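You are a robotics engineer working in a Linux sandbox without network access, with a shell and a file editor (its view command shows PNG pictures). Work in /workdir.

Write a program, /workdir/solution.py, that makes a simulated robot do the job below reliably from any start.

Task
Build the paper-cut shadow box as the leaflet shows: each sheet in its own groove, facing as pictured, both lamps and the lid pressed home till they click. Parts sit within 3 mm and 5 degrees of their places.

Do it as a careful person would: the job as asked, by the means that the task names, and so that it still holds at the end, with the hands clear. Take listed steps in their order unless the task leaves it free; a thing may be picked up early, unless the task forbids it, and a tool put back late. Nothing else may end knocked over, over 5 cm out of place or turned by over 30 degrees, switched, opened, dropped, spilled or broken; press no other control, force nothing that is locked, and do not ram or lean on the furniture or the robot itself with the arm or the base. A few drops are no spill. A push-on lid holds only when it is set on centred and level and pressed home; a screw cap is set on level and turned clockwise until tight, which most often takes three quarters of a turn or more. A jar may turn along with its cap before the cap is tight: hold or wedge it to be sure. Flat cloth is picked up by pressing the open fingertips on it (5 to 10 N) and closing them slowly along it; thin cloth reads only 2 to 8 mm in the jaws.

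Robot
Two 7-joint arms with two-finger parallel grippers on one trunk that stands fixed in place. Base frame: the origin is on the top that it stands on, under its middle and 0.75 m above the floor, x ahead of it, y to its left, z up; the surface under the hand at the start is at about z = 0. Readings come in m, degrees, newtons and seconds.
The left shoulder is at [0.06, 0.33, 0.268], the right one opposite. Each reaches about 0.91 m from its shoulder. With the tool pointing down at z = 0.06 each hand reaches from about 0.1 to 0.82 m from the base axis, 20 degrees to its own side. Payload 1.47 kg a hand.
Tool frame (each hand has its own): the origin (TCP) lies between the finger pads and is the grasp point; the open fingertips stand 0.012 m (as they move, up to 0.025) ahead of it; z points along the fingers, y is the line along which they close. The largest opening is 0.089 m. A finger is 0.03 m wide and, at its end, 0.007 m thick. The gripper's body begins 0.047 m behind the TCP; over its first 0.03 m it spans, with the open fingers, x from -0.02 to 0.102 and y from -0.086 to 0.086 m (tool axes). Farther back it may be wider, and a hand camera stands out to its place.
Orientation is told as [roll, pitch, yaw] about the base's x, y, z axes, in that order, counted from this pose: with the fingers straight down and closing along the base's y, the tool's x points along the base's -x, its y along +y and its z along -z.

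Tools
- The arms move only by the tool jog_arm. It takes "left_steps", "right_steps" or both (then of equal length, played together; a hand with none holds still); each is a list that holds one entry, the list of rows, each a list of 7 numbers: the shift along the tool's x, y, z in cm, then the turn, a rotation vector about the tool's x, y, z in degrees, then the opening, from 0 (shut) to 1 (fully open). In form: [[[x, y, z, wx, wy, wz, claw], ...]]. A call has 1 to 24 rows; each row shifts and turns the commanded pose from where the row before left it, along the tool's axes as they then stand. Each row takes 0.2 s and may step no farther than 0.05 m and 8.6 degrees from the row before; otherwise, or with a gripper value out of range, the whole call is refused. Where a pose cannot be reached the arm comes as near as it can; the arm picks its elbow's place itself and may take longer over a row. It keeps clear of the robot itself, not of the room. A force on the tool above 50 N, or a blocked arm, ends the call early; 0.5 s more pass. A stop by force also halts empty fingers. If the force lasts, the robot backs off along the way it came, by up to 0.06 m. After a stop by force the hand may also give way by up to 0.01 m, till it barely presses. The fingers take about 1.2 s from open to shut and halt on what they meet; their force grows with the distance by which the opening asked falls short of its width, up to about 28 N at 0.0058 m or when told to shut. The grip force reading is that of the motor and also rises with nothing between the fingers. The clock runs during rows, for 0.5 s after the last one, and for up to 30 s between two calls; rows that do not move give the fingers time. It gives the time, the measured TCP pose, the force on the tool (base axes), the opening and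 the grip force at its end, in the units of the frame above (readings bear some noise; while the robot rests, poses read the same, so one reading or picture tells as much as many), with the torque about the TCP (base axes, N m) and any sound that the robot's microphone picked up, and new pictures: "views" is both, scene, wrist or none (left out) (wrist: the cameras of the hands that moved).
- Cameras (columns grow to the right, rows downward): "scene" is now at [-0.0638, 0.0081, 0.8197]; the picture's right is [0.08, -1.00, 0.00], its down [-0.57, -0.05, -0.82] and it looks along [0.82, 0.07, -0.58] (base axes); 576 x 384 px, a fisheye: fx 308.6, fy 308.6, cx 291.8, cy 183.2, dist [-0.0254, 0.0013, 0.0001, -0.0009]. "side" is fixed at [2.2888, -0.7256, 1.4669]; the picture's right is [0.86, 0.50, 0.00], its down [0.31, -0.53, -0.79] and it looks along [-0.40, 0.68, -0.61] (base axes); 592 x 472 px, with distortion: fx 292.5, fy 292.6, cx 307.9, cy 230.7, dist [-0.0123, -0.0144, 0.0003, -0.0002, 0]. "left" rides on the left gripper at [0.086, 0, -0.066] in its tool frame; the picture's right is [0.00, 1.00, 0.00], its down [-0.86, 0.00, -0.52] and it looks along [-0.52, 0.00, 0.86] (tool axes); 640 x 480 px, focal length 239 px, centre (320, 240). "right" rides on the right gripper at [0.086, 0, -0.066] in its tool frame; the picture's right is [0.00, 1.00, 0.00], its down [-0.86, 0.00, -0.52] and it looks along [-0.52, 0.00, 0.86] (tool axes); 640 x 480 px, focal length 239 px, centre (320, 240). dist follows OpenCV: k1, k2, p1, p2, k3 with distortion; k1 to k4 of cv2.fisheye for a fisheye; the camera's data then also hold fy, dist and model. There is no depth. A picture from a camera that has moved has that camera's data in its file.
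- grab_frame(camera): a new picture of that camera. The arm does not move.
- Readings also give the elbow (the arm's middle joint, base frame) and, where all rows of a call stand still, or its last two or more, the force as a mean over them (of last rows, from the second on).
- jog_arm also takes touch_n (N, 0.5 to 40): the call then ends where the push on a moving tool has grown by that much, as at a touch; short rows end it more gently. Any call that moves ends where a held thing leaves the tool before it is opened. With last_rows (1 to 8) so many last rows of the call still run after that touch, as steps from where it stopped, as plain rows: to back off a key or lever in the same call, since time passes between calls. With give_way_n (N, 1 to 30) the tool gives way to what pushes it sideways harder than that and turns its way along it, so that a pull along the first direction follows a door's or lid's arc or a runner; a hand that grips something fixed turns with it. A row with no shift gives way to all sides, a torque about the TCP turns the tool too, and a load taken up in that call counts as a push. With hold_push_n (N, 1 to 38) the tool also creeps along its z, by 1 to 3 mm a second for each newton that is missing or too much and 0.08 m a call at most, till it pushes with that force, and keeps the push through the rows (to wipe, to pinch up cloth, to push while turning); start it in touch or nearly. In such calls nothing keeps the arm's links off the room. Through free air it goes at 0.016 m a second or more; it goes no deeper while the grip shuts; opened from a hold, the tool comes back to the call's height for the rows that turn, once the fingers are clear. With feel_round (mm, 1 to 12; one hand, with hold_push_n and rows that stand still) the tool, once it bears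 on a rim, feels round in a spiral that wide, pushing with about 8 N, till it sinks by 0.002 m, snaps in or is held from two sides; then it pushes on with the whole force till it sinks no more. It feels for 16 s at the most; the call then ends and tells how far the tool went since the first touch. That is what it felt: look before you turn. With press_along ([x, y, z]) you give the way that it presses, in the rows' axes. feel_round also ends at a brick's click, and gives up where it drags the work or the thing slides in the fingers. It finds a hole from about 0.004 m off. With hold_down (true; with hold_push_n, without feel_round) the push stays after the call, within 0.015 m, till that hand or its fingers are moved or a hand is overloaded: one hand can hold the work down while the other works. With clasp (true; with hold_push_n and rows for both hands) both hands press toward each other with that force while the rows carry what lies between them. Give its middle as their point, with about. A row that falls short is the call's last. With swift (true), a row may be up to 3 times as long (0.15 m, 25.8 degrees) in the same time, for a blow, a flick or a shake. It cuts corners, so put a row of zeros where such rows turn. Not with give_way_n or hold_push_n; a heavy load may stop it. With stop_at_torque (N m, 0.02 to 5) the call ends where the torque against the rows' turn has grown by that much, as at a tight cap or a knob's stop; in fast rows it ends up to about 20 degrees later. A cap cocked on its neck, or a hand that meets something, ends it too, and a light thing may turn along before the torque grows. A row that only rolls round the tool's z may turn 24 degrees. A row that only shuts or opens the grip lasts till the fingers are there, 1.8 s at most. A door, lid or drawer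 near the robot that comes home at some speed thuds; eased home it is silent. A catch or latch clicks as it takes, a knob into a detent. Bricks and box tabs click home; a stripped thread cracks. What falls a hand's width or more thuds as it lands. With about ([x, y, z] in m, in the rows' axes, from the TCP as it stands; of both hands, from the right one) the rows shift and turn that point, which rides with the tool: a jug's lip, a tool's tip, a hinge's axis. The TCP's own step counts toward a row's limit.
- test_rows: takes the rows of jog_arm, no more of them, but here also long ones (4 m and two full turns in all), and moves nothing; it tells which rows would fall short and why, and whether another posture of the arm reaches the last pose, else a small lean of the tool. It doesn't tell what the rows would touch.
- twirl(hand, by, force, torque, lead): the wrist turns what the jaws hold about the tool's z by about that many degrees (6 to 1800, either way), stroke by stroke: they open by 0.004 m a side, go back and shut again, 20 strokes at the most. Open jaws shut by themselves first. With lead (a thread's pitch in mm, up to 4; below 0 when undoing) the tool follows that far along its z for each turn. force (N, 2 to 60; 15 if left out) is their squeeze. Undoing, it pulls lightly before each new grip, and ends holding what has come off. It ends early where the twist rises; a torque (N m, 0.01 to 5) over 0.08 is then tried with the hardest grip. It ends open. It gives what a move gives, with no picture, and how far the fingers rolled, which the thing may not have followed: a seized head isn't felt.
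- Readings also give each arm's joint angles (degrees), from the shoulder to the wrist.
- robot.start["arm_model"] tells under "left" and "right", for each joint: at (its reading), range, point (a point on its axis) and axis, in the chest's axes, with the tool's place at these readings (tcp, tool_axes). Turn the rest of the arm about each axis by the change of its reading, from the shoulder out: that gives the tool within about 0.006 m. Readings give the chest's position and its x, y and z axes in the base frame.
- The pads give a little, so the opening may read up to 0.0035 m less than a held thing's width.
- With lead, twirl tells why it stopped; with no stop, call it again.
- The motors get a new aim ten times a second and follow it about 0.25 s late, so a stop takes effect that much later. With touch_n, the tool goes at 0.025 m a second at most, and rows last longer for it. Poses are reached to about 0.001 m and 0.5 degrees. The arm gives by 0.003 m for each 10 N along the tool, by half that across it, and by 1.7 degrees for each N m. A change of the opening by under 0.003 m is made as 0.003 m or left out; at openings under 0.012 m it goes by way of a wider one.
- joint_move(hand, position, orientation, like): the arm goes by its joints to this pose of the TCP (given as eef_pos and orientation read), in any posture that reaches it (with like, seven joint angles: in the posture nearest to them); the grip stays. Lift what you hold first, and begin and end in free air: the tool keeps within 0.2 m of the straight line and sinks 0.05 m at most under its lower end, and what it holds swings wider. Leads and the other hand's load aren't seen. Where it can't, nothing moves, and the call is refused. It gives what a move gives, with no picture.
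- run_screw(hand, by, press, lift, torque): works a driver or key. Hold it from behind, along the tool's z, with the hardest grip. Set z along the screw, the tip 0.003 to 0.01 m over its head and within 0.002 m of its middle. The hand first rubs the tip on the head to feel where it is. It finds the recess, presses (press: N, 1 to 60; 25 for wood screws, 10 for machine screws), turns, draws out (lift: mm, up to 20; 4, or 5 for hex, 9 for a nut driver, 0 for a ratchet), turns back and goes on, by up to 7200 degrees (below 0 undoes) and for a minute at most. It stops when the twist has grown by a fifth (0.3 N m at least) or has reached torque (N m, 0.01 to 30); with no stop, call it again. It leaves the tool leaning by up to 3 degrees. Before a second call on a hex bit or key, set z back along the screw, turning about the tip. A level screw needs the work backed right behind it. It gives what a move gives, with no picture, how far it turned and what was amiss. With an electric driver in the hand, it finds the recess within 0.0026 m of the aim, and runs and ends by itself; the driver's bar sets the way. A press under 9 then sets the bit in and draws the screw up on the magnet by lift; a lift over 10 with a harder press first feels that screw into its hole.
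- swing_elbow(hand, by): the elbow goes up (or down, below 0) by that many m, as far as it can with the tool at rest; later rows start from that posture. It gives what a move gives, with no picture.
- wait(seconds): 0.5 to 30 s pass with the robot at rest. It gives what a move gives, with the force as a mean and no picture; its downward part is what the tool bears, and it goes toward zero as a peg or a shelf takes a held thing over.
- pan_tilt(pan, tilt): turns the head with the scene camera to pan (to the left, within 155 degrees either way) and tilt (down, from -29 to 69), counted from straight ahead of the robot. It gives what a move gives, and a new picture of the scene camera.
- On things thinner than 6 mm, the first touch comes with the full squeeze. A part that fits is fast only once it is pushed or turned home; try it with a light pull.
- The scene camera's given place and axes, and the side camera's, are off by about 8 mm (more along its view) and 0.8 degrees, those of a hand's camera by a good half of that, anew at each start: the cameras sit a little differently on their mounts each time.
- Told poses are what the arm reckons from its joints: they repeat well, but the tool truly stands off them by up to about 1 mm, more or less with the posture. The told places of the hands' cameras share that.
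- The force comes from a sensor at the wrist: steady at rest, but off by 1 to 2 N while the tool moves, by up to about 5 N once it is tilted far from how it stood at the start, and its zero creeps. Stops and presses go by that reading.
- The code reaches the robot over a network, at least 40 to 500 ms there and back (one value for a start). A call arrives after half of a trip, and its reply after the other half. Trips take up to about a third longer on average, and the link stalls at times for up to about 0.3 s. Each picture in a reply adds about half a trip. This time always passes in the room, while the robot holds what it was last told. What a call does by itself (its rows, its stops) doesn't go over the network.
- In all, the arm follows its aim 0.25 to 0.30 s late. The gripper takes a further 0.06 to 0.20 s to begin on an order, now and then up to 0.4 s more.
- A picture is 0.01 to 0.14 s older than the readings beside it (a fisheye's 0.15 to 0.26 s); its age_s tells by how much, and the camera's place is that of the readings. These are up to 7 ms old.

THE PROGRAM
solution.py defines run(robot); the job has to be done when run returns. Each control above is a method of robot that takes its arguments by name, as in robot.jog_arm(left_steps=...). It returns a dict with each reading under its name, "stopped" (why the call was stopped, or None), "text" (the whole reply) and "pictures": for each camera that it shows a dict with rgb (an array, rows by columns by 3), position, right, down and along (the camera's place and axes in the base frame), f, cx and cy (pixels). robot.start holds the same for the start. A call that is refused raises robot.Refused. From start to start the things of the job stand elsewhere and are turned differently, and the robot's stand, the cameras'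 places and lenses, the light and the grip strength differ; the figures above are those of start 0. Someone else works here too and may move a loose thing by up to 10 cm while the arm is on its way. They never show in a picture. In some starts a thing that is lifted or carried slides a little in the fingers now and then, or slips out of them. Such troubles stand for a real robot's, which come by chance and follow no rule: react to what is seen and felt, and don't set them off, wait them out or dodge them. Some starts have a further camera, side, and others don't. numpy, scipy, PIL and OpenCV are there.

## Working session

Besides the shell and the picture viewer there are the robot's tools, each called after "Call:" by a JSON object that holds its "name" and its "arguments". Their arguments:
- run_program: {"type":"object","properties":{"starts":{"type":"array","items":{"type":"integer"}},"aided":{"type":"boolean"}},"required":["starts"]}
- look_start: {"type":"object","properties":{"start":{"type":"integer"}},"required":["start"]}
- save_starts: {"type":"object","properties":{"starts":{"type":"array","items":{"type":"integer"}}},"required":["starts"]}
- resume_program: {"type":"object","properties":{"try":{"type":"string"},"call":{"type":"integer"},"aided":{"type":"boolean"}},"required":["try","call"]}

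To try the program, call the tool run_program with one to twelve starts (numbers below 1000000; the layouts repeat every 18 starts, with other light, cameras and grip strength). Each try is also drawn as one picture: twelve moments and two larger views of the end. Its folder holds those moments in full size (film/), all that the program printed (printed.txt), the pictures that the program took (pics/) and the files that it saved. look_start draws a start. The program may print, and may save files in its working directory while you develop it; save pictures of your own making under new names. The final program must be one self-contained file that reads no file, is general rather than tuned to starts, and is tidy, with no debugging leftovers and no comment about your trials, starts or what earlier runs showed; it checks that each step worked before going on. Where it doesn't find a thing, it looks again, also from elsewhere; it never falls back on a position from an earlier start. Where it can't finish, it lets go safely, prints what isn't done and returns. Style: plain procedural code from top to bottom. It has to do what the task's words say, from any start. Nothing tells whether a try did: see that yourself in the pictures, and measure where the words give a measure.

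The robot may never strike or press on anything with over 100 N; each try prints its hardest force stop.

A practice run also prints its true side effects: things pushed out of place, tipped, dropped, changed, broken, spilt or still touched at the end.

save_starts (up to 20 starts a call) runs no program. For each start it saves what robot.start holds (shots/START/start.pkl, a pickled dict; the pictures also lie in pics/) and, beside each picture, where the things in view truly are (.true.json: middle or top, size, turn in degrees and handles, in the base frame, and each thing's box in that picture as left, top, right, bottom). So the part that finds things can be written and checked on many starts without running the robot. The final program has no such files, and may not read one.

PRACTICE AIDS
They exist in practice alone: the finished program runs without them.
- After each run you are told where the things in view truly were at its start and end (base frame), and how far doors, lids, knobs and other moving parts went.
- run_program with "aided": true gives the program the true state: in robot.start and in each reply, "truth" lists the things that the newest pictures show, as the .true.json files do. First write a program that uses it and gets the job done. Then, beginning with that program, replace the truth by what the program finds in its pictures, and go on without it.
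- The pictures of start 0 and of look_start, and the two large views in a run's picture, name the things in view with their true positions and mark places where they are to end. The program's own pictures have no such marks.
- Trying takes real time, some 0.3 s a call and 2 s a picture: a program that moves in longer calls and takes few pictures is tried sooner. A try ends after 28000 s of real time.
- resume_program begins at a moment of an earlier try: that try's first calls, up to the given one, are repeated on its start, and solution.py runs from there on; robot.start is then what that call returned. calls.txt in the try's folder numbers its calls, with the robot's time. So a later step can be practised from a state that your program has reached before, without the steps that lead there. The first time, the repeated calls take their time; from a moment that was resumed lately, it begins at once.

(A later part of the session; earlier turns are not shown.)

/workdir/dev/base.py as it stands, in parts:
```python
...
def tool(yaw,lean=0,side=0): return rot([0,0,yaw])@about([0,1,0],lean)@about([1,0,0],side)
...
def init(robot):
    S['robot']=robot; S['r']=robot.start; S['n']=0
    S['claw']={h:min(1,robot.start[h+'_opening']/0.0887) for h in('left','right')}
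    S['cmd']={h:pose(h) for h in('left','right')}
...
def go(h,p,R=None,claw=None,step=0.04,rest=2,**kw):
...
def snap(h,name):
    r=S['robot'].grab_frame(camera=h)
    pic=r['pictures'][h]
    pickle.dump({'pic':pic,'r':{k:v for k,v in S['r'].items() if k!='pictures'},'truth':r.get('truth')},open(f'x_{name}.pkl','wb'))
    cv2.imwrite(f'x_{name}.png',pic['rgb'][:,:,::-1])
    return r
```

```bash
cd /workdir && cat dev/fit.py && cat dev/m_frame.py && cat solution.py | tail -80
```

```text
import numpy as np, cv2, pickle
from scipy.spatial.transform import Rotation as Rot
np.set_printoptions(precision=4,suppress=True,linewidth=200)
R0=np.diag([-1.,1,-1])
def rot(rpy): return Rot.from_euler('xyz',rpy,degrees=True).as_matrix()@R0
def rv(v): return Rot.from_rotvec(v).as_matrix()
def Rz(a): return rv([0,0,a])
CAM_R=np.array([[0,1,0],[-0.8559,0,-0.5171],[-0.5171,0,0.8559]]).T; CAM_P=np.array([0.0863,0,-0.0664])
def mkview(pic,hand,r=None,use_eef=False):
    R=np.array([pic['right'],pic['down'],pic['along']]).T; u,_,vt=np.linalg.svd(R); R=u@vt; p=np.array(pic['position'])
    if use_eef:
        Rt=rot(r[hand+'_orientation']); R=Rt@CAM_R; p=np.array(r[hand+'_eef_pos'])+Rt@CAM_P
    return dict(rgb=pic['rgb'],img=cv2.GaussianBlur(pic['rgb'].astype('f4'),(0,0),0.6),R=R,p=p,f=pic['f'],c=np.array([pic['cx'],pic['cy']]),hand=hand,r=r)
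def loadview(f,hand,**k):
    d=pickle.load(open(f,'rb')); v=mkview(d['pic'],hand,d['r'],**k); v['name']=f; return v
def cam(v,m): return v['p']+v['R']@m[:3], v['R']@rv(m[3:6]), v['f']*(1+m[6])
def proj(v,m,P):
    p,R,f=cam(v,m); X=(P-p)@R; x=X[:,:2]/np.maximum(X[:,2:],1e-3)
    if len(m)>7: x=x*(1+m[7]*(x**2).sum(1,keepdims=True))
    return x*f+v['c']-0.5
def seg(a,b,n):
    a=np.array(a,float);b=np.array(b,float);t=(np.arange(n)+.5)/n
    return np.c_[a+(b-a)*t[:,None],np.tile((b-a)/np.linalg.norm(b-a),(n,1))]
def circ(c,r,n):
    a=(np.arange(n)+.5)/n*2*np.pi
    return np.c_[np.array(c)+r*np.c_[np.cos(a),np.sin(a),0*a],-np.sin(a),np.cos(a),0*a]
def hidden(eye,P,boxes,eps=3e-4):
    d=P-eye; h=np.zeros(len(P),bool)
    with np.errstate(all='ignore'):
        for lo,hi in boxes:
            a=(np.array(lo)+eps-eye)/d;b=(np.array(hi)-eps-eye)/d
            t0=np.minimum(a,b).max(1);t1=np.maximum(a,b).min(1)
            h|=(t0<t1)&(t0<1)&(t1>0)
    return h
def search(v,uv,nrm,L,thr=3):
    s=np.arange(-L-1,L+1.01,.5); tg=np.c_[-nrm[:,1],nrm[:,0]]; prof=0
    for k in (-1,0,1):
        g=(uv[:,None]+k*tg[:,None]+s[None,:,None]*nrm[:,None]).astype('f4')
        prof=prof+cv2.remap(v['img'],g[...,0],g[...,1],cv2.INTER_CUBIC,borderMode=cv2.BORDER_REPLICATE)/3
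    G=np.linalg.norm(prof[:,2:]-prof[:,:-2],axis=2); s=s[1:-1]
    pk=(G[:,1:-1]>=G[:,:-2])&(G[:,1:-1]>G[:,2:])
    sc=np.where(pk,np.sqrt(G[:,1:-1])*np.exp(-.5*(s[1:-1]/L)**2*2),0); i=sc.argmax(1)+1; a=np.arange(len(uv))
    l,c,r=G[a,i-1],G[a,i],G[a,i+1]
    off=s[i]+.25*(l-r)/np.minimum(l-2*c+r,-1e-6)
    return off,np.where(sc.max(1)>0,c,0)
def fingers(v):
    g=v['img'].max(2); m=(g<75).astype('u1'); m[:230]=0
    m=cv2.morphologyEx(m,cv2.MORPH_OPEN,np.ones((7,7),'u1'))
    m[400:]=1
    return cv2.dilate(m,np.ones((15,15),'u1'))>0
def solve(x0,free,scene,views,Ls=(8,5,3,2,2,1.5,1.5),prior=None,verbose=True,thr=6,draw=None):
    """scene(x,v)->(samples Nx6 world, mount, hiddenfn)"""
    x=dict(x0); keys=list(free)
    for L in Ls:
        obs=[]
        for v in views:
            E,m,hid=scene(x,v); p,R,f=cam(v,m)
            uv=proj(v,m,E[:,:3]); t=proj(v,m,E[:,:3]+1e-4*E[:,3:6])-uv; tl=np.linalg.norm(t,axis=1); t/=tl[:,None]+1e-12; nrm=np.c_[-t[:,1],t[:,0]]
            ok=((E[:,:3]-p)@R[:,2]>.02)&(uv>6).all(1)&(uv<[634,474]).all(1)&~hid(p)
            if 'mask' not in v: v['mask']=fingers(v)
            i=np.where(ok)[0]; i=i[~v['mask'][uv[i,1].astype(int),uv[i,0].astype(int)]]
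            if not len(i): continue
            off,G=search(v,uv[i],nrm[i],L); k=G>thr
            obs.append((v,i[k],uv[i[k]]+off[k,None]*nrm[i[k]],nrm[i[k]],np.minimum(G[k]/20,1)))
        def res(x):
            out=[]
            for v,i,q,n,w in obs:
                E,m,_=scene(x,v); out.append(((proj(v,m,E[i,:3])-q)*n).sum(1))
            return np.concatenate(out)
        W=np.concatenate([o[4] for o in obs])
        r=res(x); J=np.array([(res({**x,k:x[k]+1e-5})-r)/1e-5 for k in keys]).T
        dx=np.zeros(len(keys)); P=np.array([1/(prior or {}).get(k,.02)**2 for k in keys]); cur=np.array([x[k]-x0[k] for k in keys])
        for it in range(8):
            e=r+J@dx; w=W/(1+(e/max(L/4,.4))**2)
            H=J.T@(J*w[:,None])+np.diag(P); dx=-np.linalg.solve(H,J.T@(w*r)+P*cur)
        for k,d in zip(keys,dx): x[k]+=d
    e=res(x); sd=np.sqrt(np.diag(np.linalg.inv(H)))*.4
    if verbose:
        print('n',len(e),'mad',np.median(abs(e)),'in',np.mean(abs(e)<.7))
        print('  '.join(f'{k}={x[k]*1000:.2f}({s*1000:.2f})' for k,s in zip(keys,sd) if not k.startswith('v')))
    if draw:
        k=0
        for v,i,q,n,w in obs:
            E,m,_=scene(x,v); uv=proj(v,m,E[i,:3]); ee=e[k:k+len(i)]; k+=len(i)
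            im=cv2.resize(v['rgb'][:,:,::-1],None,fx=3,fy=3,interpolation=cv2.INTER_CUBIC)
            for a,b in zip(uv,ee): cv2.circle(im,tuple(int(u) for u in (a+.5)*3),1,(0,255,0) if abs(b)<.6 else (0,0,255),-1)
            cv2.imwrite(f"view/{draw}_{v['name'].split('_')[-1][:-4]}.png",im)
            if verbose: print(v['name'][-8:],len(i),round(np.median(abs(ee)),2),end='; ')
        print()
    return x
import sys,glob; sys.path.insert(0,'dev')
from fit import *
def frame(x):
    E=[];B=[];A,W,H=x['A'],x['W'],x['H'];wi=x['wi'];tf=x['tf'];nb=-A+x['tb']
    for s in(1,-1):
        for w in (W,wi): E.append(seg([-A,s*w,H],[A,s*w,H],30))
        for n in(-A,A): E+= [seg([n,s*wi,H],[n,s*W,H],3),seg([n,s*W,0],[n,s*W,H],15)]
        E+=[seg([-A,s*W,0],[A,s*W,0],15),seg([nb,s*wi,tf],[nb,s*wi,H],15),seg([-A,s*wi,tf],[-A,s*wi,H],15)]
        B.append(([-A,min(s*wi,s*W),0],[A,max(s*wi,s*W),H]))
        wr=x['wr']
        zr=x['zr']
        for i in range(8):
            c=x['g0']+i*x['pitch']; lo=c-x['pitch']+x['b']; hi=c-x['b']; lt=c-x['pitch']+x['a']; ht=c-x['a']
            if i==0: lo=x['e0']; lt=x['e0t']
            if i==7: hi=x['e1']; ht=x['e1t']
            E+=[seg([lt,s*wr,zr],[ht,s*wr,zr],2)]
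            for u,ut in((lo,lt),(hi,ht)):
                E+=[seg([ut,s*wr,zr],[ut,s*wi,zr],2),seg([u,s*wr,tf+.005],[u,s*wr,x['zc']-.003],12),seg([u,s*wr,x['zc']],[ut,s*wr,zr],2)]
            B+=[([lo,min(s*wi,s*wr),0],[hi,max(s*wi,s*wr),x['zc']]),([lt,min(s*wi,s*wr),0],[ht,max(s*wi,s*wr),zr])]
        E+=[circ([x['sn'],s*x['sw'],x['sz']],x['ro'],24),circ([x['sn'],s*x['sw'],x['sz']],x['ri'],16)]
    E+=[seg([-A,-wi,x['Hb']],[-A,wi,x['Hb']],30),seg([nb,-wi,x['Hb']],[nb,wi,x['Hb']],30),seg([nb,-wi,tf],[nb,wi,tf],20),seg([A,-wi,tf],[A,wi,tf],20),seg([-A,-W,0],[-A,W,0],20),seg([A,-W,0],[A,W,0],20)]
    B+=[([-A,-wi,0],[nb,wi,H]),([-A,-W,0],[A,W,tf])]
    return np.vstack(E),B
cache={}
def scene(x,v):
    key=tuple(x[k] for k in G)
    if key not in cache: cache.clear(); cache[key]=frame(x)
    E,B=cache[key]; R=Rz(x['yaw']); o=np.array([x['x'],x['y'],x['z']])
    m=np.array([x[v['hand'][0]+str(i)] for i in range(8)])
    return np.c_[E[:,:3]@R.T+o,E[:,3:]@R.T],m,lambda p:hidden((p-o)@R,E[:,:3],B)
G=dict(A=.07,W=.085,H=.124,Hb=.124,wi=.073,tf=.012,tb=.006,wr=.068,g0=-.020,pitch=.013,zr=.122,zc=.116,a=.0037,b=.0018,e0=-.030,e0t=-.028,e1=.069,e1t=.068,sn=-.044,sw=.036,sz=.0236,ro=.013,ri=.0083)
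if __name__=='__main__':
  for eef in (False,):
    V=[loadview(f,'left',use_eef=eef) for f in sorted(glob.glob('runs/003_start9/x_L*.pkl'))[:14]]
    x=dict(G,x=.51,y=.051,z=.012,yaw=np.radians(3),**{h+str(i):0 for h in'lr' for i in range(8)}); x['l2']=.006
    P=['x','y','z','yaw']+['l'+str(i) for i in range(6)]
    x=solve(x,P,scene,V,Ls=(12,8,6,4))
    x=solve(x,P+[k for k in G if k not in('A','W','H')],scene,V,Ls=(3,2,2,1.5,1.5))
    x=solve(x,P+[k for k in G if k!='H'],scene,V,Ls=(2,1.5,1.5),draw='fr')
import numpy as np, pickle, cv2
from scipy.spatial.transform import Rotation as Rot
R0=np.diag([-1.,1,-1])
np.set_printoptions(precision=4,suppress=True,linewidth=200)
def rot(rpy): return Rot.from_euler('xyz',rpy,degrees=True).as_matrix()@R0
def rpy_of(R): return Rot.from_matrix(R@R0).as_euler('xyz',degrees=True)
def about(a,deg): return Rot.from_rotvec(np.array(a,float)*np.radians(deg)).as_matrix()
def tool(yaw,lean=0,side=0): return rot([0,0,yaw])@about([0,1,0],lean)@about([1,0,0],side)
S={}
def init(robot):
    S['robot']=robot; S['r']=robot.start; S['n']=0
    S['claw']={h:min(1,robot.start[h+'_opening']/0.0887) for h in('left','right')}
    S['cmd']={h:pose(h) for h in('left','right')}
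def pose(h):
    r=S['r']; return np.array(r[h+'_eef_pos']),rot(r[h+'_orientation'])
def rows_to(p0,Ra,p1,Rb,claw,step=0.04,turn=8):
    rv=Rot.from_matrix(Ra.T@Rb).as_rotvec()
    n=int(max(1,np.ceil(np.linalg.norm(p1-p0)/step),np.ceil(np.degrees(np.linalg.norm(rv))/turn)))
    rows=[];R=Ra
    for i in range(n):
        rows.append([*(R.T@(p1-p0)/n*100),*np.degrees(rv/n),claw])
        R=R@Rot.from_rotvec(rv/n).as_matrix()
    return [[float(x) for x in r] for r in rows]
def extra():
    return [l for l in S['r']['text'].split('\n') if not l.startswith(('left_','right_','clock','chest','head','left joints','right joints'))]
def brief(h,tag=''):
    r=S['r']; p,R=pose(h); pc,Rc=S['cmd'][h]
    print(tag,'t',r['clock'],r[h+'_eef_pos'],'err',np.round((p-pc)*1000,1),np.round(Rot.from_matrix(R@Rc.T).as_rotvec(degrees=True),1),'F',r[h+'_ft_force'],'T',r[h+'_wrist_torque'],'op',r[h+'_opening'],r[h+'_grasp_force'],'q',np.round(r[h+'_joint angles']).astype(int),extra() or '')
def go(h,p,R=None,claw=None,step=0.04,rest=2,**kw):
    p0,Ra=S['cmd'][h]
    if claw is not None: S['claw'][h]=claw
    Rb=Ra if R is None else R
    p=p0 if p is None else np.array(p,float)
    rows=rows_to(p0,Ra,p,Rb,S['claw'][h],step)+[[0,0,0,0,0,0,S['claw'][h]]]*rest
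    S['cmd'][h]=(p,Rb)
    for i in range(0,len(rows),24):
        S['r']=S['robot'].jog_arm(**{h+'_steps':[rows[i:i+24]]},**kw)
        if S['r']['stopped']: break
    brief(h,f'go {h[0]}')
    if S['r']['stopped']: S['cmd'][h]=pose(h)
    return S['r']
def jm(h,p,R,like=None):
    kw={} if like is None else {'like':[float(x) for x in like]}
    S['r']=S['robot'].joint_move(hand=h,position=[float(x) for x in p],orientation=[float(x) for x in rpy_of(R)],**kw)
    S['cmd'][h]=(np.array(p,float),R); brief(h,f'jm {h[0]}')
def wait(h,t=0.5):
    S['r']=S['robot'].wait(seconds=t); brief(h,'wait')
def snap(h,name):
    r=S['robot'].grab_frame(camera=h)
    pic=r['pictures'][h]
    pickle.dump({'pic':pic,'r':{k:v for k,v in S['r'].items() if k!='pictures'},'truth':r.get('truth')},open(f'x_{name}.pkl','wb'))
    cv2.imwrite(f'x_{name}.png',pic['rgb'][:,:,::-1])
    return r
def run(robot):
    init(robot)
    F=np.array([0.51,0.051,0]); n=np.array([np.cos(np.radians(3)),np.sin(np.radians(3)),0]);w=np.array([-n[1],n[0],0]);z=np.array([0,0,1.])
    def cam_at(h,c,R): return go(h,c-R@np.array([0.086,0,-0.0664]),R)
    go('right',[0.40,-0.33,0.38]); wait('right'); go('right',None,rest=0)
    go('left',[0.48,0.1,0.33],tool(3),rest=0); wait('left'); wait('left'); snap('left','L00')
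    k=1
    for c,yaw,lean in [((0,0,.33),3,20),((0,0,.27),3,25),((-.06,0,.27),3,0),((0.02,0.03,.27),45,25),((0,0,.27),93,25),((0,0.04,.25),93,20),((0,0.1,.25),93,0),((0,-.03,.25),93,35),((0.04,0.05,.27),135,10),((0.08,0,.27),183,0),((0.1,0,.24),183,-15),((0.0,-0.05,.27),228,0),((0.0,-0.08,.27),273,0),((0.0,-0.10,.24),273,-15)]:
        cam_at('left',F+c[0]*n+c[1]*w+c[2]*z,tool(yaw,lean)); snap('left',f'L{k:02d}'); k+=1
    go('left',[0.5,0.1,0.3],tool(183))
    go('left',[0.45,0.28,0.2],tool(183)); snap('left','lamp0')
    go('left',[0.46,0.28,0.12],tool(183,-30)); snap('left','lamp1')
    go('left',[0.45,0.28,0.2],tool(183))
    go('left',[0.55,0.28,0.15],tool(93,20)); snap('left','lid0')
    go('left',[0.5,0.33,0.3],tool(93,0))
    go('right',[0.45,-0.25,0.33],tool(-40));
    go('right',[0.5,-0.25,0.3],tool(-87,25)); snap('right','R00')
    go('right',[0.5,-0.22,0.2],tool(-87,25)); snap('right','R01')
    go('right',[0.42,-0.22,0.2],tool(-87,25)); snap('right','R02')
    go('right',[0.6,-0.22,0.2],tool(-87,25)); snap('right','R03')
    go('right',[0.52,0.02,0.25],tool(-87,25)); snap('right','R04')
    go('right',[0.52,0.02,0.17],tool(-87,25)); snap('right','R05')
    go('right',None,claw=0.2,rest=6); snap('right','R06')
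    go('right',None,claw=0.0,rest=6); snap('right','R07')
```

View /workdir/start0/pics/000_scene.png

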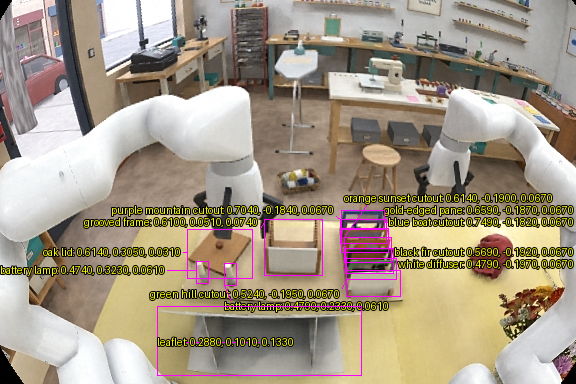

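```bash
cd /workdir && cat dev/mont.py dev/crop.py dev/m_rest.py && python dev/mont.py view/a.png 3 1 runs/003_start9/x_{R00,R01,R05,R07,lamp0,lid0}.png && cat shots/9/pics/000_scene.true.json | head -c 4000
```

```text
import sys,cv2,numpy as np
# usage: mont.py out cols scale files...
out=sys.argv[1];cols=int(sys.argv[2]);sc=float(sys.argv[3]);ims=[]
for f in sys.argv[4:]:
    im=cv2.imread(f); im=cv2.resize(im,None,fx=sc,fy=sc,interpolation=cv2.INTER_CUBIC if sc>1 else cv2.INTER_AREA)
    cv2.putText(im,f.split('/')[-1][:-4],(5,20),0,.6,(0,0,255),2); ims.append(im)
H=max(i.shape[0] for i in ims);W=max(i.shape[1] for i in ims)
ims=[cv2.copyMakeBorder(i,0,H-i.shape[0],0,W-i.shape[1],cv2.BORDER_CONSTANT) for i in ims]
while len(ims)%cols: ims.append(np.zeros_like(ims[0]))
cv2.imwrite(out,np.vstack([np.hstack(ims[i:i+cols]) for i in range(0,len(ims),cols)]),[1,93])
import sys,cv2,numpy as np
# crop.py out cols scale  file x0 y0 x1 y1 ...
out=sys.argv[1];cols=int(sys.argv[2]);sc=float(sys.argv[3]);a=sys.argv[4:];ims=[]
for i in range(0,len(a),5):
    x0,y0,x1,y1=map(int,a[i+1:i+5]); im=cv2.resize(cv2.imread(a[i])[y0:y1,x0:x1],None,fx=sc,fy=sc,interpolation=cv2.INTER_CUBIC); ims.append(im)
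H=max(i.shape[0] for i in ims);W=max(i.shape[1] for i in ims)
ims=[cv2.copyMakeBorder(i,0,H-i.shape[0],0,W-i.shape[1],cv2.BORDER_CONSTANT) for i in ims]
while len(ims)%cols: ims.append(np.zeros_like(ims[0]))
cv2.imwrite(out,np.vstack([np.hstack(ims[i:i+cols]) for i in range(0,len(ims),cols)]),[1,93])
import sys,glob; sys.path.insert(0,'dev')
from fit import *
M=np.array([-2.09,-2.88,5.85,5.05,-9.97,3.07,0,0])/1000
D='runs/003_start9/x_'
def sil(eye,c,r,z0,z1,n):
    d=np.array([eye[0]-c[0],eye[1]-c[1],0]);L=np.linalg.norm(d);d/=L;t=np.array([-d[1],d[0],0]);k=r/L
    return np.vstack([seg(np.r_[c,z0]+r*(k*d+s*np.sqrt(1-k*k)*t),np.r_[c,z1]+r*(k*d+s*np.sqrt(1-k*k)*t),n) for s in(1,-1)])
def facing(eye,E,c): return ((E[:,:2]-c)*(eye[:2]-E[:,:2])).sum(1)>0
def lamp(x,v):
    p,_,_=cam(v,M);Es=[];H=[]
    for k in'ab':
        c=np.array([x[k+'x'],x[k+'y']])
        for E,mode in[(sil(p,c,x['r1'],.03,.055,10),0),(sil(p,c,x['r2'],.066,.1,12),0),(sil(p,c,x['rh'],.013,.021,3),0),(circ([*c,x['zj']],x['r2'],24),1),(circ([*c,x['zt']],x['rt'],24),-1),(circ([*c,x['z0']],x['rh'],24),1),(circ([*c,x['zb']],x['r1'],24),1)]:
            Es.append(E);f=facing(p,E,c);H.append(np.zeros(len(E),bool) if mode==0 else ~f if mode==1 else f)
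    return np.vstack(Es),M,lambda p:np.concatenate(H)
V=[loadview(D+n+'.pkl','left') for n in['lamp0','lamp1','lid0','L07','L09','L10','L11','L01']]
x=dict(ax=.3795,ay=.2335,bx=.3745,by=.3233,r1=.010,r2=.011,rh=.013,zj=.06,zt=.109,rt=.009,z0=.012,zb=.025)
x=solve(x,['ax','ay','bx','by'],lamp,V,Ls=(4,3))
x=solve(x,list(x),lamp,V,Ls=(4,3,2,2,1.5),draw='la')
def lid(x,v):
    p,_,_=cam(v,M);R=Rz(x['yaw']);o=np.array([x['x'],x['y'],0]);e=(p-o)@R;A,W=x['A'],x['W']
    C=[(-A,-W),(A,-W),(A,W),(-A,W)];E=[]
    for i in range(4):
        for z in(x['zt'],x['z0']): E.append(seg([*C[i],z],[*C[i-1],z],25))
    E=np.vstack(E);h=hidden(e,E[:,:3],[([-A,-W,x['z0']],[A,W,x['zt']])])
    K=[sil(e,np.zeros(2),x['rk'],x['zt']+.002,x['zk']-.003,4),circ([0,0,x['zk']],x['rkt'],24),circ([0,0,x['zt']],x['rk'],24)]
    h=np.r_[h,np.zeros(8,bool),facing(e,K[1],np.zeros(2)),~facing(e,K[2],np.zeros(2))];E=np.vstack([E]+K)
    return np.c_[E[:,:3]@R.T+o,E[:,3:]@R.T],M,lambda p:h
V=[loadview(D+n+'.pkl','left') for n in['lamp0','lid0','L07','L09','L06','L01','L00']]
x=dict(x=.5465,y=.288,yaw=.058,A=.076,W=.091,zt=.028,z0=.012,rk=.012,zk=.05,rkt=.011)
x=solve(x,list(x),lid,V,Ls=(5,4,3,2,2,1.5),draw='li')
def rack(x,v):
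    p,_,_=cam(v,M);R=Rz(x['yaw']);o=np.array([x['x'],x['y'],0]);e=(p-o)@R;E=[];B=[]
    for i in range(7):
        c=(i-3)*x['pitch'];t=x['t'];W=x['W'];zt=x['zt']
        for s in(1,-1):
            E+=[seg([c+s*t,-W,zt],[c+s*t,W,zt],20),seg([c-t,s*W,zt],[c+t,s*W,zt],1),seg([c-t,s*W,.045],[c-t,s*W,zt],10),seg([c+t,s*W,.045],[c+t,s*W,zt],10)]
        B.append(([c-t,-W,0],[c+t,W,zt]))
    for s in(1,-1):
      for i in range(6):
        a=(i-3)*x['pitch']+x['sl'];b=a+x['pitch']-2*x['sl']
        for w in(x['ro'],x['ri']): E+=[seg([a,s*w,x['zr']],[b,s*w,x['zr']],5),seg([a,s*w,.012],[b,s*w,.012],5)]
        for n in(a,b): E+=[seg([n,s*x['ro'],x['zr']],[n,s*x['ri'],x['zr']],3)]
        B.append(([a,min(s*x['ro'],s*x['ri']),0],[b,max(s*x['ro'],s*x['ri']),x['zr']]))
    E=np.vstack(E)
    return np.c_[E[:,:3]@R.T+o,E[:,3:]@R.T],M,lambda p:hidden(e,E[:,:3],B)
V=[loadview(D+n+'.pkl','left') for n in['L12','L13','L14','L08','L01','L00','L02']]
x=dict(x=.5145,y=-.1895,yaw=.058,pitch=.045,t=.0015,W=.072,zt=.122,sl=.003,ro=.072,ri=.058,zr=.042)
x=solve(x,list(x),rack,V,Ls=(4,3,2,2,1.5,1.5),draw='ra')
{"time_s": 0.0, "things": [{"name": "grooved frame", "centre": [0.51, 0.051, 0.074], "size": [0.17, 0.14, 0.124], "yaw": 93.0, "tilt": 0, "foot_top_z": [0.012, 0.136], "box": [224, 125, 288, 191]}, {"name": "gold-edged pane", "centre": [0.559, -0.187, 0.067], "size": [0.144, 0.003, 0.11], "yaw": 93.0, "tilt": 0, "foot_top_z": [0.012, 0.122], "box": [308, 126, 354, 155]}, {"name": "black fir cutout", "centre": [0.469, -0.192, 0.067], "size": [0.144, 0.003, 0.11], "yaw": 93.0, "tilt": 0, "foot_top_z": [0.012, 0.122], "box": [312, 149, 363, 178]}, {"name": "blue boat cutout", "centre": [0.649, -0.182, 0.067], "size": [0.144, 0.003, 0.11], "yaw": 93.0, "tilt": 0, "foot_top_z": [0.012, 0.122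], "box": [303, 112, 346, 132]}, {"name": "green hill cutout", "centre": [0.424, -0.195, 0.067], "size": [0.144, 0.003, 0.11], "yaw": 93.0, "tilt": 0, "foot_top_z": [0.012, 0.122], "box": [315, 160, 367, 189]}, {"name": "purple mountain cutout", "centre": [0.604, -0.184, 0.067], "size": [0.144, 0.003, 0.11], "yaw": 93.0, "tilt": 0, "foot_top_z": [0.012, 0.122], "box": [305, 117, 351, 143]}, {"name": "orange sunset cutout", "centre": [0.514, -0.19, 0.067], "size": [0.144, 0.003, 0.11], "yaw": 93.0, "tilt": 0, "foot_top_z": [0.012, 0.122], "box": [310, 137, 358, 166]}, {"name": "white diffuser", "centre": [0.379, -0.197, 0.067], "size": [0.144, 0.003, 0.11], "yaw": 93.0, "tilt": 0, "foot_top_z": [0.012, 0.122], "box": [319, 174, 372, 201]}, {"name": "battery lamp", "centre": [0.379, 0.233, 0.061], "size": [0.022, 0.022, 0.098], "yaw": 93.0, "tilt": 0, "foot_top_z": [0.012, 0.11], "box": [187, 190, 202, 211]}, {"name": "battery lamp", "centre": [0.374, 0.323, 0.061], "size": [0.022, 0.022, 0.098], "yaw": 93.0, "tilt": 0, "foot_top_z": [0.012, 0.11], "box": [158, 193, 175, 214]}, {"name": "oak lid", "centre": [0.546, 0.288, 0.031], "size": [0.182, 0.152, 0.039], "yaw": 93.0, "tilt": 0, "foot_top_z": [0.012, 0.051], "box": [159, 144, 214, 190]}, {"name": "leaflet", "centre": [0.178, -0.014, 0.133], "size": [0.42, 0.193, 0.265], "yaw": 86.0, "tilt": 0, "foot_top_z": [0.0, 0.265], "box": [175, 232, 395, 301]}, {"name": "shadow box board", "centre": [0.5, 0.05, 0.021], "size": [0.7, 0.33, 0.041], "yaw": 93.0, "tilt": 0, "foot_top_z": [0.0, 0.042], "box": [151, 124, 378, 235]}]}
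```

View /workdir/view/a.png

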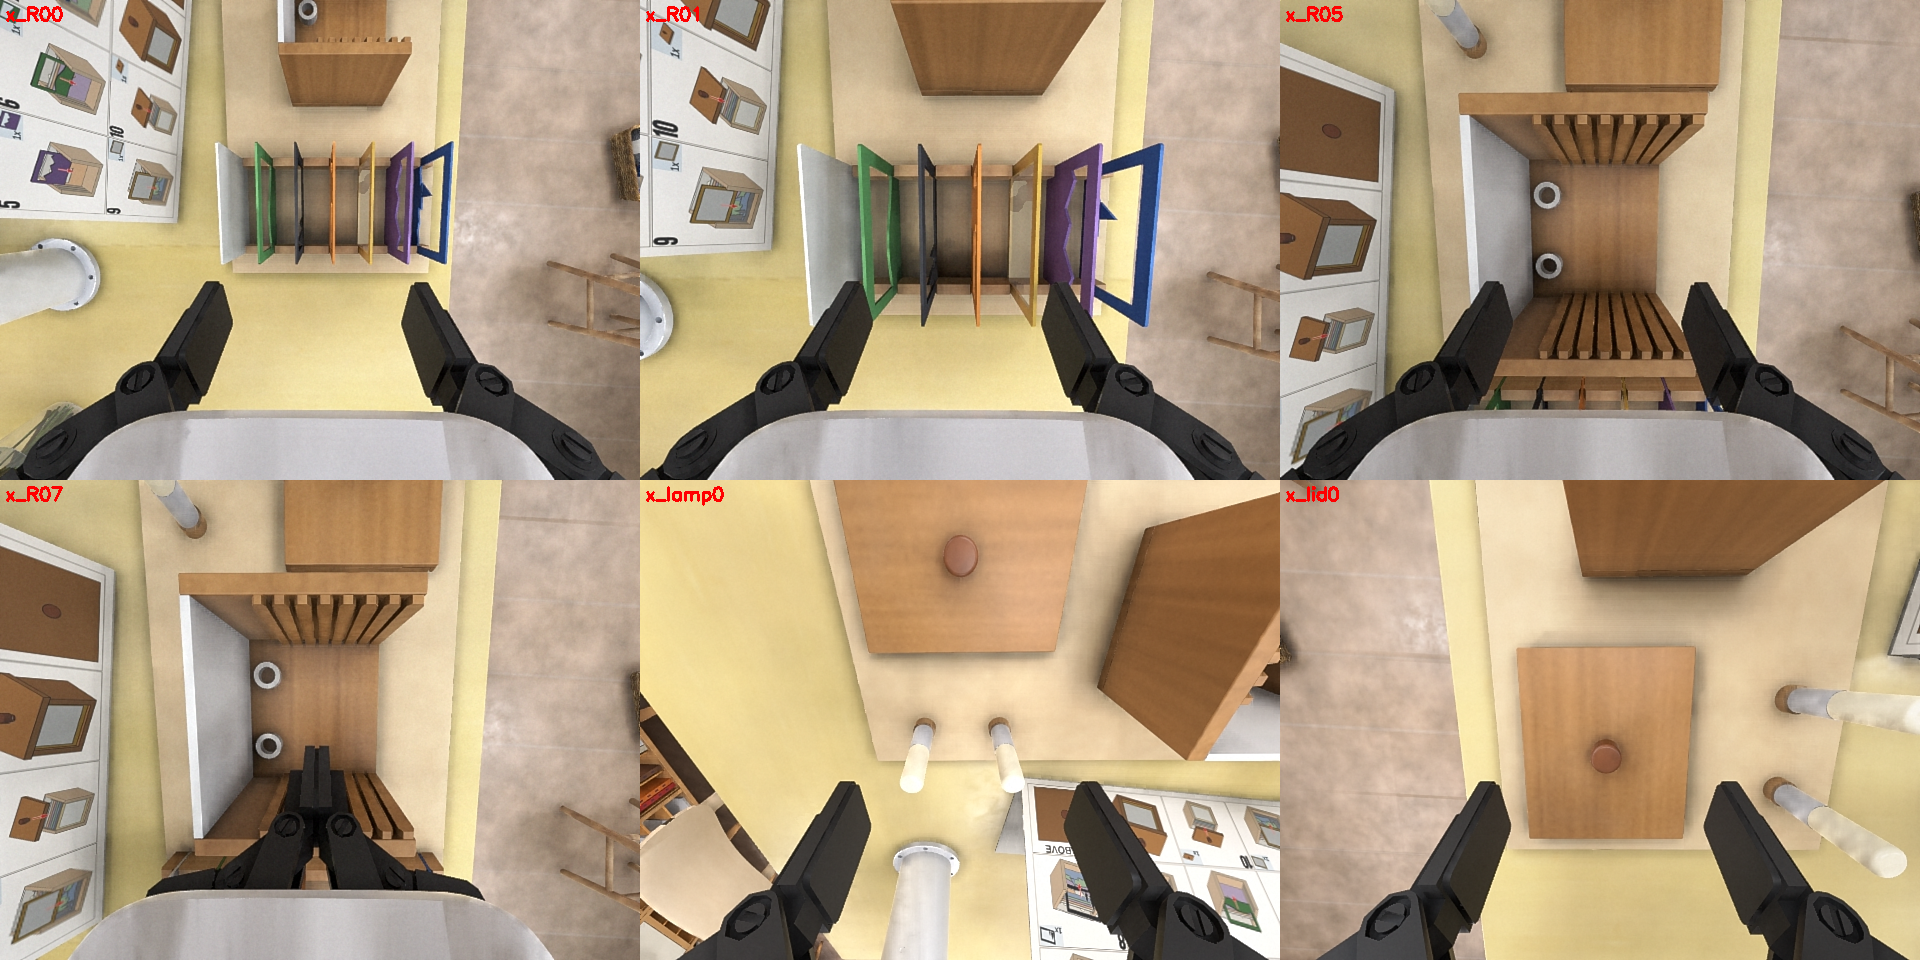

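```bash
cd /workdir && cat > dev/t1.py <<'EOF'
def tr(r,*names):
    for t in r.get('truth') or []:
        if any(n in t['name'] for n in names): print('   T',t['name'],t['centre'],t['yaw'],t['tilt'],t['foot_top_z'])
def run(robot):
    init(robot)
    a=np.radians(3.3); F=np.array([0.5106,0.0511,0.]); n=np.array([np.cos(a),np.sin(a),0]);w=np.array([-n[1],n[0],0]);z=np.array([0,0,1.])
    go('right',[0.45,-0.30,0.33],tool(-40),rest=0); go('right',[0.45,-0.25,0.25],tool(-86.7,40),rest=0)
    go('left',[0.45,0.2,0.3],tool(93),rest=0); R=tool(183.3); go('left',[0.42,0.25,0.25],R,claw=0.55)
    for k,(L,s) in enumerate([(np.array([0.380,0.23355,0]),-1),(np.array([0.3748,0.3236,0]),1)]):
        go('left',L+0.15*z,claw=0.55); tr(snap('left',f'l{k}a'),'lamp')
        go('left',L+0.098*z); snap('left',f'l{k}b')
        go('left',None,claw=0.0,rest=6); snap('left',f'l{k}c')
        go('left',L+0.25*z); tr(snap('left',f'l{k}d'),'lamp')
        P=F-0.044*n+s*0.036*w
        go('left',P+0.25*z); snap('left',f'l{k}e'); tr(snap('right',f'l{k}eR'),'lamp')
        go('left',P+0.128*z); tr(snap('left',f'l{k}f'),'lamp')
        for i in range(3):
            r=go('left',P+0.100*z,step=0.002,touch_n=[3,10,30][i]); print(r['text'] if i==0 and k==0 else '')
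        tr(snap('left',f'l{k}g'),'lamp')
        go('left',None,claw=0.36,rest=4); tr(snap('left',f'l{k}h'),'lamp')
        go('left',P+0.25*z); tr(snap('left',f'l{k}i'),'lamp','frame')
EOF
cat dev/base.py dev/t1.py > solution.py
```

```text
(no output)
```

Call:
{"name": "run_program", "arguments": {"starts": [9], "aided": true}}

```text
start 9: the program ran to its end; ended at 63 s after 46 calls; force stops 0; side effects: none; picture: runs/005_start9/film.png
truly, at the start (base frame, m): grooved frame middle [0.51, 0.051, 0.074], turned 93.0 degrees; gold-edged pane middle [0.559, -0.187, 0.067], turned 93.0 degrees; black fir cutout middle [0.469, -0.192, 0.067], turned 93.0 degrees; blue boat cutout middle [0.649, -0.182, 0.067], turned 93.0 degrees; green hill cutout middle [0.424, -0.195, 0.067], turned 93.0 degrees; purple mountain cutout middle [0.604, -0.184, 0.067], turned 93.0 degrees; orange sunset cutout middle [0.514, -0.19, 0.067], turned 93.0 degrees; white diffuser middle [0.379, -0.197, 0.067], turned 93.0 degrees; battery lamp middle [0.379, 0.233, 0.061], turned 93.0 degrees; battery lamp middle [0.374, 0.323, 0.061], turned 93.0 degrees; oak lid middle [0.546, 0.288, 0.031], turned 93.0 degrees; leaflet middle [0.178, -0.014, 0.133], turned 86.0 degrees; shadow box board middle [0.5, 0.05, 0.021], turned 93.0 degrees
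truly, at the end (base frame, m): grooved frame middle [0.509, 0.052, 0.074], turned 93.0 degrees; gold-edged pane middle [0.559, -0.187, 0.067], turned 93.0 degrees; black fir cutout middle [0.469, -0.192, 0.067], turned 93.0 degrees; blue boat cutout middle [0.649, -0.182, 0.067], turned 93.0 degrees; green hill cutout middle [0.424, -0.195, 0.067], turned 93.0 degrees; purple mountain cutout middle [0.604, -0.184, 0.067], turned 93.0 degrees; orange sunset cutout middle [0.514, -0.19, 0.067], turned 93.0 degrees; white diffuser middle [0.379, -0.197, 0.067], turned 93.0 degrees; battery lamp middle [0.467, 0.013, 0.074], turned 93.0 degrees; battery lamp middle [0.463, 0.085, 0.074], turned 98.0 degrees; oak lid middle [0.546, 0.288, 0.031], turned 93.0 degrees; shadow box board middle [0.5, 0.05, 0.021], turned 93.0 degrees; leaflet middle [0.178, -0.014, 0.133], turned 86.0 degrees
1] op 0.0209 28.0 q [ 19 -18 -19 158  -9  39  12] 
go l t 45.7 [0.3741, 0.3247, 0.2492] err [-0.7  1.1 -0.8] [-0.1 -0.3 -0. ] F [-0.1, 0.0, -0.4] T [0.0, -0.03, -0.01] op 0.0209 27.8 q [ 17 -33 -14 142  -8  70  12] 
   T battery lamp [0.468, 0.01, 0.074] 94.0 0 [0.025, 0.123]
   T battery lamp [0.374, 0.325, 0.213] 93.0 1 [0.163, 0.262]
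go l t 48.4 [0.4636, 0.0845, 0.2494] err [-1.  -0.  -0.6] [ 0.  -0.1 -0.1] F [-0.2, 0.0, -0.4] T [0.0, -0.04, 0.0] op 0.0209 28.0 q [ 30   0   2 114   0  67  35] 
   T battery lamp [0.468, 0.01, 0.074] 94.0 0 [0.025, 0.123]
   T battery lamp [0.463, 0.085, 0.213] 93.0 0 [0.164, 0.262]
go l t 50.7 [0.4635, 0.085, 0.1276] err [-1.1  0.5 -0.4] [ 0.  -0.1 -0.1] F [-0.3, 0.1, -0.5] T [-0.03, -0.05, -0.01] op 0.0209 27.8 q [ 29   8   2 125   0  47  35] 
   T battery lamp [0.468, 0.01, 0.074] 94.0 0 [0.025, 0.123]
   T battery lamp [0.463, 0.085, 0.091] 93.0 0 [0.042, 0.14]
go l t 53.0 [0.4636, 0.0836, 0.118] err [-1.  -0.9 18. ] [ 0.  -0.1 -0.1] F [-0.1, -0.1, -0.3] T [-0.05, -0.03, 0.0] op 0.0209 27.8 q [ 29   9   2 125  -1  46  35] ["stopped in row 7 (left hand): the force on the tool changed by as much as was asked; the commanded pose now lies on the row's line, as far along as the tool got"]

go l t 55.4 [0.4643, 0.0847, 0.1102] err [-0.3  0.2 10.2] [-0.3  0.2  0. ] F [-0.6, -0.8, 0.8] T [-0.05, -0.03, 0.0] op 0.0209 28.2 q [ 29  10   2 126   0  44  35] ["stopped in row 9 (left hand): the force on the tool changed by as much as was asked; the commanded pose now lies on the row's line, as far along as the tool got"]

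go l t 57.7 [0.4672, 0.0839, 0.1094] err [ 2.6 -0.6  9.4] [-0.1 -0.3  0. ] F [-2.4, 1.3, 16.1] T [0.08, 0.14, 0.0] op 0.0209 27.6 q [ 29  10   2 125   0  44  35] 

   T battery lamp [0.468, 0.012, 0.074] 94.0 0 [0.025, 0.123]
   T battery lamp [0.466, 0.084, 0.073] 93.0 3 [0.024, 0.123]
go l t 60.8 [0.4672, 0.0834, 0.1112] err [ 2.6 -1.1 11.2] [ 0.  -0.4 -0. ] F [-0.3, -2.5, 1.1] T [0.1, -0.05, -0.01] op 0.0312 0.0 q [ 29  10   2 125   0  44  35] 
   T battery lamp [0.468, 0.013, 0.074] 94.0 0 [0.025, 0.123]
   T battery lamp [0.463, 0.085, 0.074] 98.0 0 [0.025, 0.123]
go l t 62.9 [0.4638, 0.0847, 0.2499] err [-0.8  0.2 -0.1] [ 0.1 -0.3 -0. ] F [-0.2, 0.0, 0.1] T [0.01, -0.03, -0.02] op 0.0317 0.1 q [ 28   0   3 114   0  67  35] 
   T grooved frame [0.509, 0.052, 0.074] 93.0 0 [0.012, 0.136]
   T battery lamp [0.467, 0.013, 0.074] 93.0 0 [0.025, 0.123]
   T battery lamp [0.463, 0.085, 0.074] 98.0 0 [0.025, 0.123]
```

```bash
cd /workdir && cut -c1-330 runs/005_start9/printed.txt | head -80; python dev/mont.py view/a.png 3 1 runs/005_start9/x_{l0a,l0c,l0d,l0f,l0g,l1eR}.png
```

```text
go r t 1.9 [0.4504, -0.3003, 0.3299] err [ 0.4 -0.3 -0.1] [-0.1 -0.   0.2] F [-0.3, 0.0, 0.0] T [-0.02, -0.02, -0.01] op 0.0889 0.0 q [  47  -22  -35  117  -13   81 -124] 
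go r t 4.1 [0.4501, -0.2498, 0.2501] err [0.1 0.2 0.1] [-0.   0.2  0. ] F [-0.9, 0.3, -0.3] T [-0.01, -0.11, -0.09] op 0.0889 0.0 q [  47  -17  -51  131   29   68 -109] 
go l t 7.2 [0.4502, 0.1997, 0.2995] err [ 0.2 -0.3 -0.5] [-0.1  0.1  0.2] F [-0.3, 0.0, 0.0] T [0.0, -0.05, -0.01] op 0.0889 0.2 q [ 42 -14 -22 119  -5  74 -64] 
go l t 10.7 [0.4196, 0.25, 0.249] err [-0.4  0.  -1. ] [-0.2 -0.1 -0.1] F [-0.2, 0.1, 0.1] T [-0.01, -0.03, 0.0] op 0.0488 0.1 q [ 28 -21 -14 134  -5  67  20] 
go l t 12.3 [0.3794, 0.2333, 0.1492] err [-0.6 -0.3 -0.8] [-0.1 -0.1 -0.2] F [0.1, 0.2, 0.1] T [-0.04, 0.01, -0.01] op 0.0488 0.1 q [ 28 -21 -11 151  -5  49  24] 
   T battery lamp [0.379, 0.233, 0.061] 93.0 0 [0.012, 0.11]
   T battery lamp [0.374, 0.323, 0.061] 93.0 0 [0.012, 0.11]
go l t 14.1 [0.38, 0.2339, 0.0973] err [ 0.   0.3 -0.7] [-0.2 -0.1 -0.2] F [0.0, 0.0, 0.1] T [-0.01, -0.01, -0.01] op 0.0488 0.1 q [ 28 -13 -12 155  -4  38  23] 
go l t 16.9 [0.3799, 0.2339, 0.0974] err [-0.1  0.3 -0.6] [-0.2 -0.1  0.2] F [-0.1, 0.2, 0.4] T [-0.02, -0.01, -0.01] op 0.0209 28.2 q [ 28 -13 -12 155  -4  38  23] 
go l t 19.1 [0.3796, 0.2335, 0.2491] err [-0.4 -0.  -0.9] [-0.2 -0.1  0.2] F [0.0, -0.2, -0.3] T [0.02, -0.01, 0.0] op 0.0209 27.8 q [ 29 -28 -10 140  -5  68  25] 
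   T battery lamp [0.379, 0.233, 0.212] 93.0 1 [0.163, 0.261]
   T battery lamp [0.374, 0.323, 0.061] 93.0 0 [0.012, 0.11]
go l t 21.6 [0.4691, 0.0128, 0.2488] err [ 0.4  0.2 -1.2] [0.1 0.  0.2] F [-0.2, -0.1, -0.5] T [0.02, -0.02, 0.0] op 0.0209 27.7 q [ 37   8   1 103   0  68  41] 
   T battery lamp [0.469, 0.013, 0.212] 93.0 0 [0.163, 0.261]
   T battery lamp [0.374, 0.323, 0.061] 93.0 0 [0.012, 0.11]
go l t 23.8 [0.4679, 0.0127, 0.127] err [-0.8  0.1 -1. ] [0.1 0.1 0.2] F [-0.1, 0.0, -0.3] T [0.0, -0.01, -0.02] op 0.0209 27.5 q [ 36  16   2 114  -1  50  42] 
   T battery lamp [0.468, 0.013, 0.09] 93.0 0 [0.041, 0.139]
   T battery lamp [0.374, 0.323, 0.061] 93.0 0 [0.012, 0.11]
go l t 26.8 [0.4689, 0.0123, 0.1108] err [ 0.2 -0.3 10.8] [0.1 0.1 0.2] F [-0.3, 0.1, 0.6] T [-0.01, -0.01, -0.01] op 0.0209 28.3 q [ 36  17   2 115  -1  48  42] ["stopped in row 11 (left hand): the force on the tool changed by as much as was asked; the commanded pose now lies on the row's line, as far along as the tool got"]
clock: 26.8
left_eef_pos: [0.4689, 0.0123, 0.1108]
left_orientation: [-0.1, -0.1, -176.5]
left_ft_force: [-0.3, 0.1, 0.6]
left_wrist_torque: [-0.01, -0.01, -0.01]
left_opening: 0.0209
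left_grasp_force: 28.3
left_joint angles: [36.2, 17.4, 1.7, 115.1, -0.7, 47.6, 41.8]
left_elbow: [0.17, 0.247, 0.5319]
right_eef_pos: [0.45, -0.2499, 0.2501]
right_orientation: [-0.1, 40.0, -86.6]
right_ft_force: [-0.8, 0.5, -0.4]
right_wrist_torque: [-0.03, -0.09, -0.07]
right_opening: 0.0889
right_grasp_force: 0.1
right_joint angles: [46.6, -17.4, -51.2, 131.3, 28.6, 67.4, -109.1]
right_elbow: [0.0509, -0.3991, 0.5569]
left joints allow a turn about the tool's z of: [250.0, -140.0]
chest position: [0.0, -0.0001, 0.268]
chest axes: [[1.0, 0.0, 0.0], [0.0, 1.0, 0.0], [0.0, 0.0, 1.0]]
head pan, tilt: [-5.6, 55.4]
stopped in row 11 (left hand): the force on the tool changed by as much as was asked; the commanded pose now lies on the row's line, as far along as the tool got
go l t 28.5 [0.4692, 0.0127, 0.1108] err [ 0.5  0.1 10.8] [0. 0. 0.] F [0.0, -0.4, 0.5] T [-0.01, -0.03, -0.01] op 0.0209 28.5 q [ 36  17   2 115  -1  48  42] ["stopped in row 5 (left hand): the force on the tool changed by as much as was asked; the commanded pose now lies on the row's line, as far along as the tool got"]

go l t 30.7 [0.4704, 0.0116, 0.11] err [ 1.7 -1.  10. ] [-0.1 -0.2 -0. ] F [-3.0, 2.7, 17.6] T [0.21, 0.22, -0.01] op 0.0209 27.3 q [ 36  18   2 115  -1  47  42] 

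   T battery lamp [0.47, 0.012, 0.073] 93.0 2 [0.024, 0.123]
   T battery lamp [0.374, 0.323, 0.061] 93.0 0 [0.012, 0.11]
go l t 33.9 [0.4706, 0.0122, 0.1111] err [ 1.9 -0.4 11.1] [-0.2 -0.3  0.1] F [-0.1, 2.5, 0.6] T [-0.11, -0.03, 0.01] op 0.0312 0.1 q [ 36  17   2 115  -1  47  42] 
   T battery lamp [0.468, 0.01, 0.074] 94.0 0 [0.025, 0.123]
   T battery lamp [0.374, 0.323, 0.061] 93.0 0 [0.012, 0.11]
go l t 36.0 [0.4676, 0.0132, 0.25] err [-1.1  0.6  0. ] [-0.1 -0.3 -0. ] F [-0.2, 0.3, 0.0] T [-0.04, -0.04, 0.0] op 0.0317 0.1 q [ 36   8   2 104   0  68  42] 
   T grooved frame [0.51, 0.049, 0.074] 94.0 0 [0.012, 0.136]
   T battery lamp [0.468, 0.01, 0.074] 94.0 0 [0.025, 0.123]
   T battery lamp [0.374, 0.323, 0.061] 93.0 0 [0.012, 0.11]
go l t 39.0 [0.3739, 0.3241, 0.149] err [-0.9  0.5 -1. ] [-0.1 -0.3 -0. ] F [-0.2, 0.1, 0.1] T [-0.01, -0.03, 0.0] op 0.0484 0.0 q [ 18 -26 -17 155 -10  50  12] 
   T battery lamp [0.468, 0.01, 0.074] 94.0 0 [0.025, 0.123]
   T battery lamp [0.374, 0.323, 0.061] 93.0 0 [0.012, 0.11]
go l t 40.7 [0.3744, 0.3236, 0.0969] err [-0.4  0.  -1.1] [-0.1 -0.3 -0. ] F [-0.3, 0.1, -0.1] T [-0.02, -0.04, -0.01] op 0.0484 0.1 q [ 19 -18 -19 158  -9  39  12] 
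go l t 43.6 [0.3745, 0.3236, 0.097] err [-0.3  0.  -1. ] [-0.1 -0.3 -0. ] F [-0.2, 0.0, -0.1] T [0.0, -0.04, -0.01] op 0.0209 28.0 q [ 19 -18 -19 158  -9  39  12] 
go l t 45.7 [0.3741, 0.3247, 0.2492] err [-0.7  1.1 -0.8] [-0.1 -0.3 -0. ] F [-0.1, 0.0, -0.4] T [0.0, -0.03, -0.01] op 0.0209 27.8 q [ 17 -33 -14 142  -8  70  12] 
   T battery lamp [0.468, 0.01, 0.074] 94.0 0 [0.025, 0.123]
   T battery lamp [0.374, 0.325, 0.213] 93.0 1 [0.163, 0.262]
go l t 48.4 [0.4636, 0.0845, 0.2494] err [-1.  -0.  -0.6] [ 0.  -0.1 -0.1] F [-0.2, 0.0, -0.4] T [0.0, -0.04, 0.0] op 0.0209 28.0 q [ 30   0   2 114   0  67  35] 
   T battery lamp [0.468, 0.01, 0.074] 94.0 0 [0.025, 0.123]
   T battery lamp [0.463, 0.085, 0.213] 93.0 0 [0.164, 0.262]
go l t 50.7 [0.4635, 0.085, 0.1276] err [-1.1  0.5 -0.4] [ 0.  -0.1 -0.1] F [-0.3, 0.1, -0.5] T [-0.03, -0.05, -0.01] op 0.0209 27.8 q [ 29   8   2 125   0  47  35] 
   T battery lamp [0.468, 0.01, 0.074] 94.0 0 [0.025, 0.123]
   T battery lamp [0.463, 0.085, 0.091] 93.0 0 [0.042, 0.14]
go l t 53.0 [0.4636, 0.0836, 0.118] err [-1.  -0.9 18. ] [ 0.  -0.1 -0.1] F [-0.1, -0.1, -0.3] T [-0.05, -0.03, 0.0] op 0.0209 27.8 q [ 29   9   2 125  -1  46  35] ["stopped in row 7 (left hand): the force on the tool changed by as much as was asked; the commanded pose now lies on the row's line, as far along as the tool got"]

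go l t 55.4 [0.4643, 0.0847, 0.1102] err [-0.3  0.2 10.2] [-0.3  0.2  0. ] F [-0.6, -0.8, 0.8] T [-0.05, -0.03, 0.0] op 0.0209 28.2 q [ 29  10   2 126   0  44  35] ["stopped in row 9 (left hand): the force on the tool changed by as much as was asked; the commanded pose now lies on the row's line, as far along as the tool got"]

go l t 57.7 [0.4672, 0.0839, 0.1094] err [ 2.6 -0.6  9.4] [-0.1 -0.3  0. ] F [-2.4, 1.3, 16.1] T [0.08, 0.14, 0.0] op 0.0209 27.6 q [ 29  10   2 125   0  44  35] 

   T battery lamp [0.468, 0.012, 0.074] 94.0 0 [0.025, 0.123]
   T battery lamp [0.466, 0.084, 0.073] 93.0 3 [0.024, 0.123]
go l t 60.8 [0.4672, 0.0834, 0.1112] err [ 2.6 -1.1 11.2] [ 0.  -0.4 -0. ] F [-0.3, -2.5, 1.1] T [0.1, -0.05, -0.01] op 0.0312 0.0 q [ 29  10   2 125   0  44  35] 
   T battery lamp [0.468, 0.013, 0.074] 94.0 0 [0.025, 0.123]
   T battery lamp [0.463, 0.085, 0.074] 98.0 0 [0.025, 0.123]
go l t 62.9 [0.4638, 0.0847, 0.2499] err [-0.8  0.2 -0.1] [ 0.1 -0.3 -0. ] F [-0.2, 0.0, 0.1] T [0.01, -0.03, -0.02] op 0.0317 0.1 q [ 28   0   3 114   0  67  35] 
```

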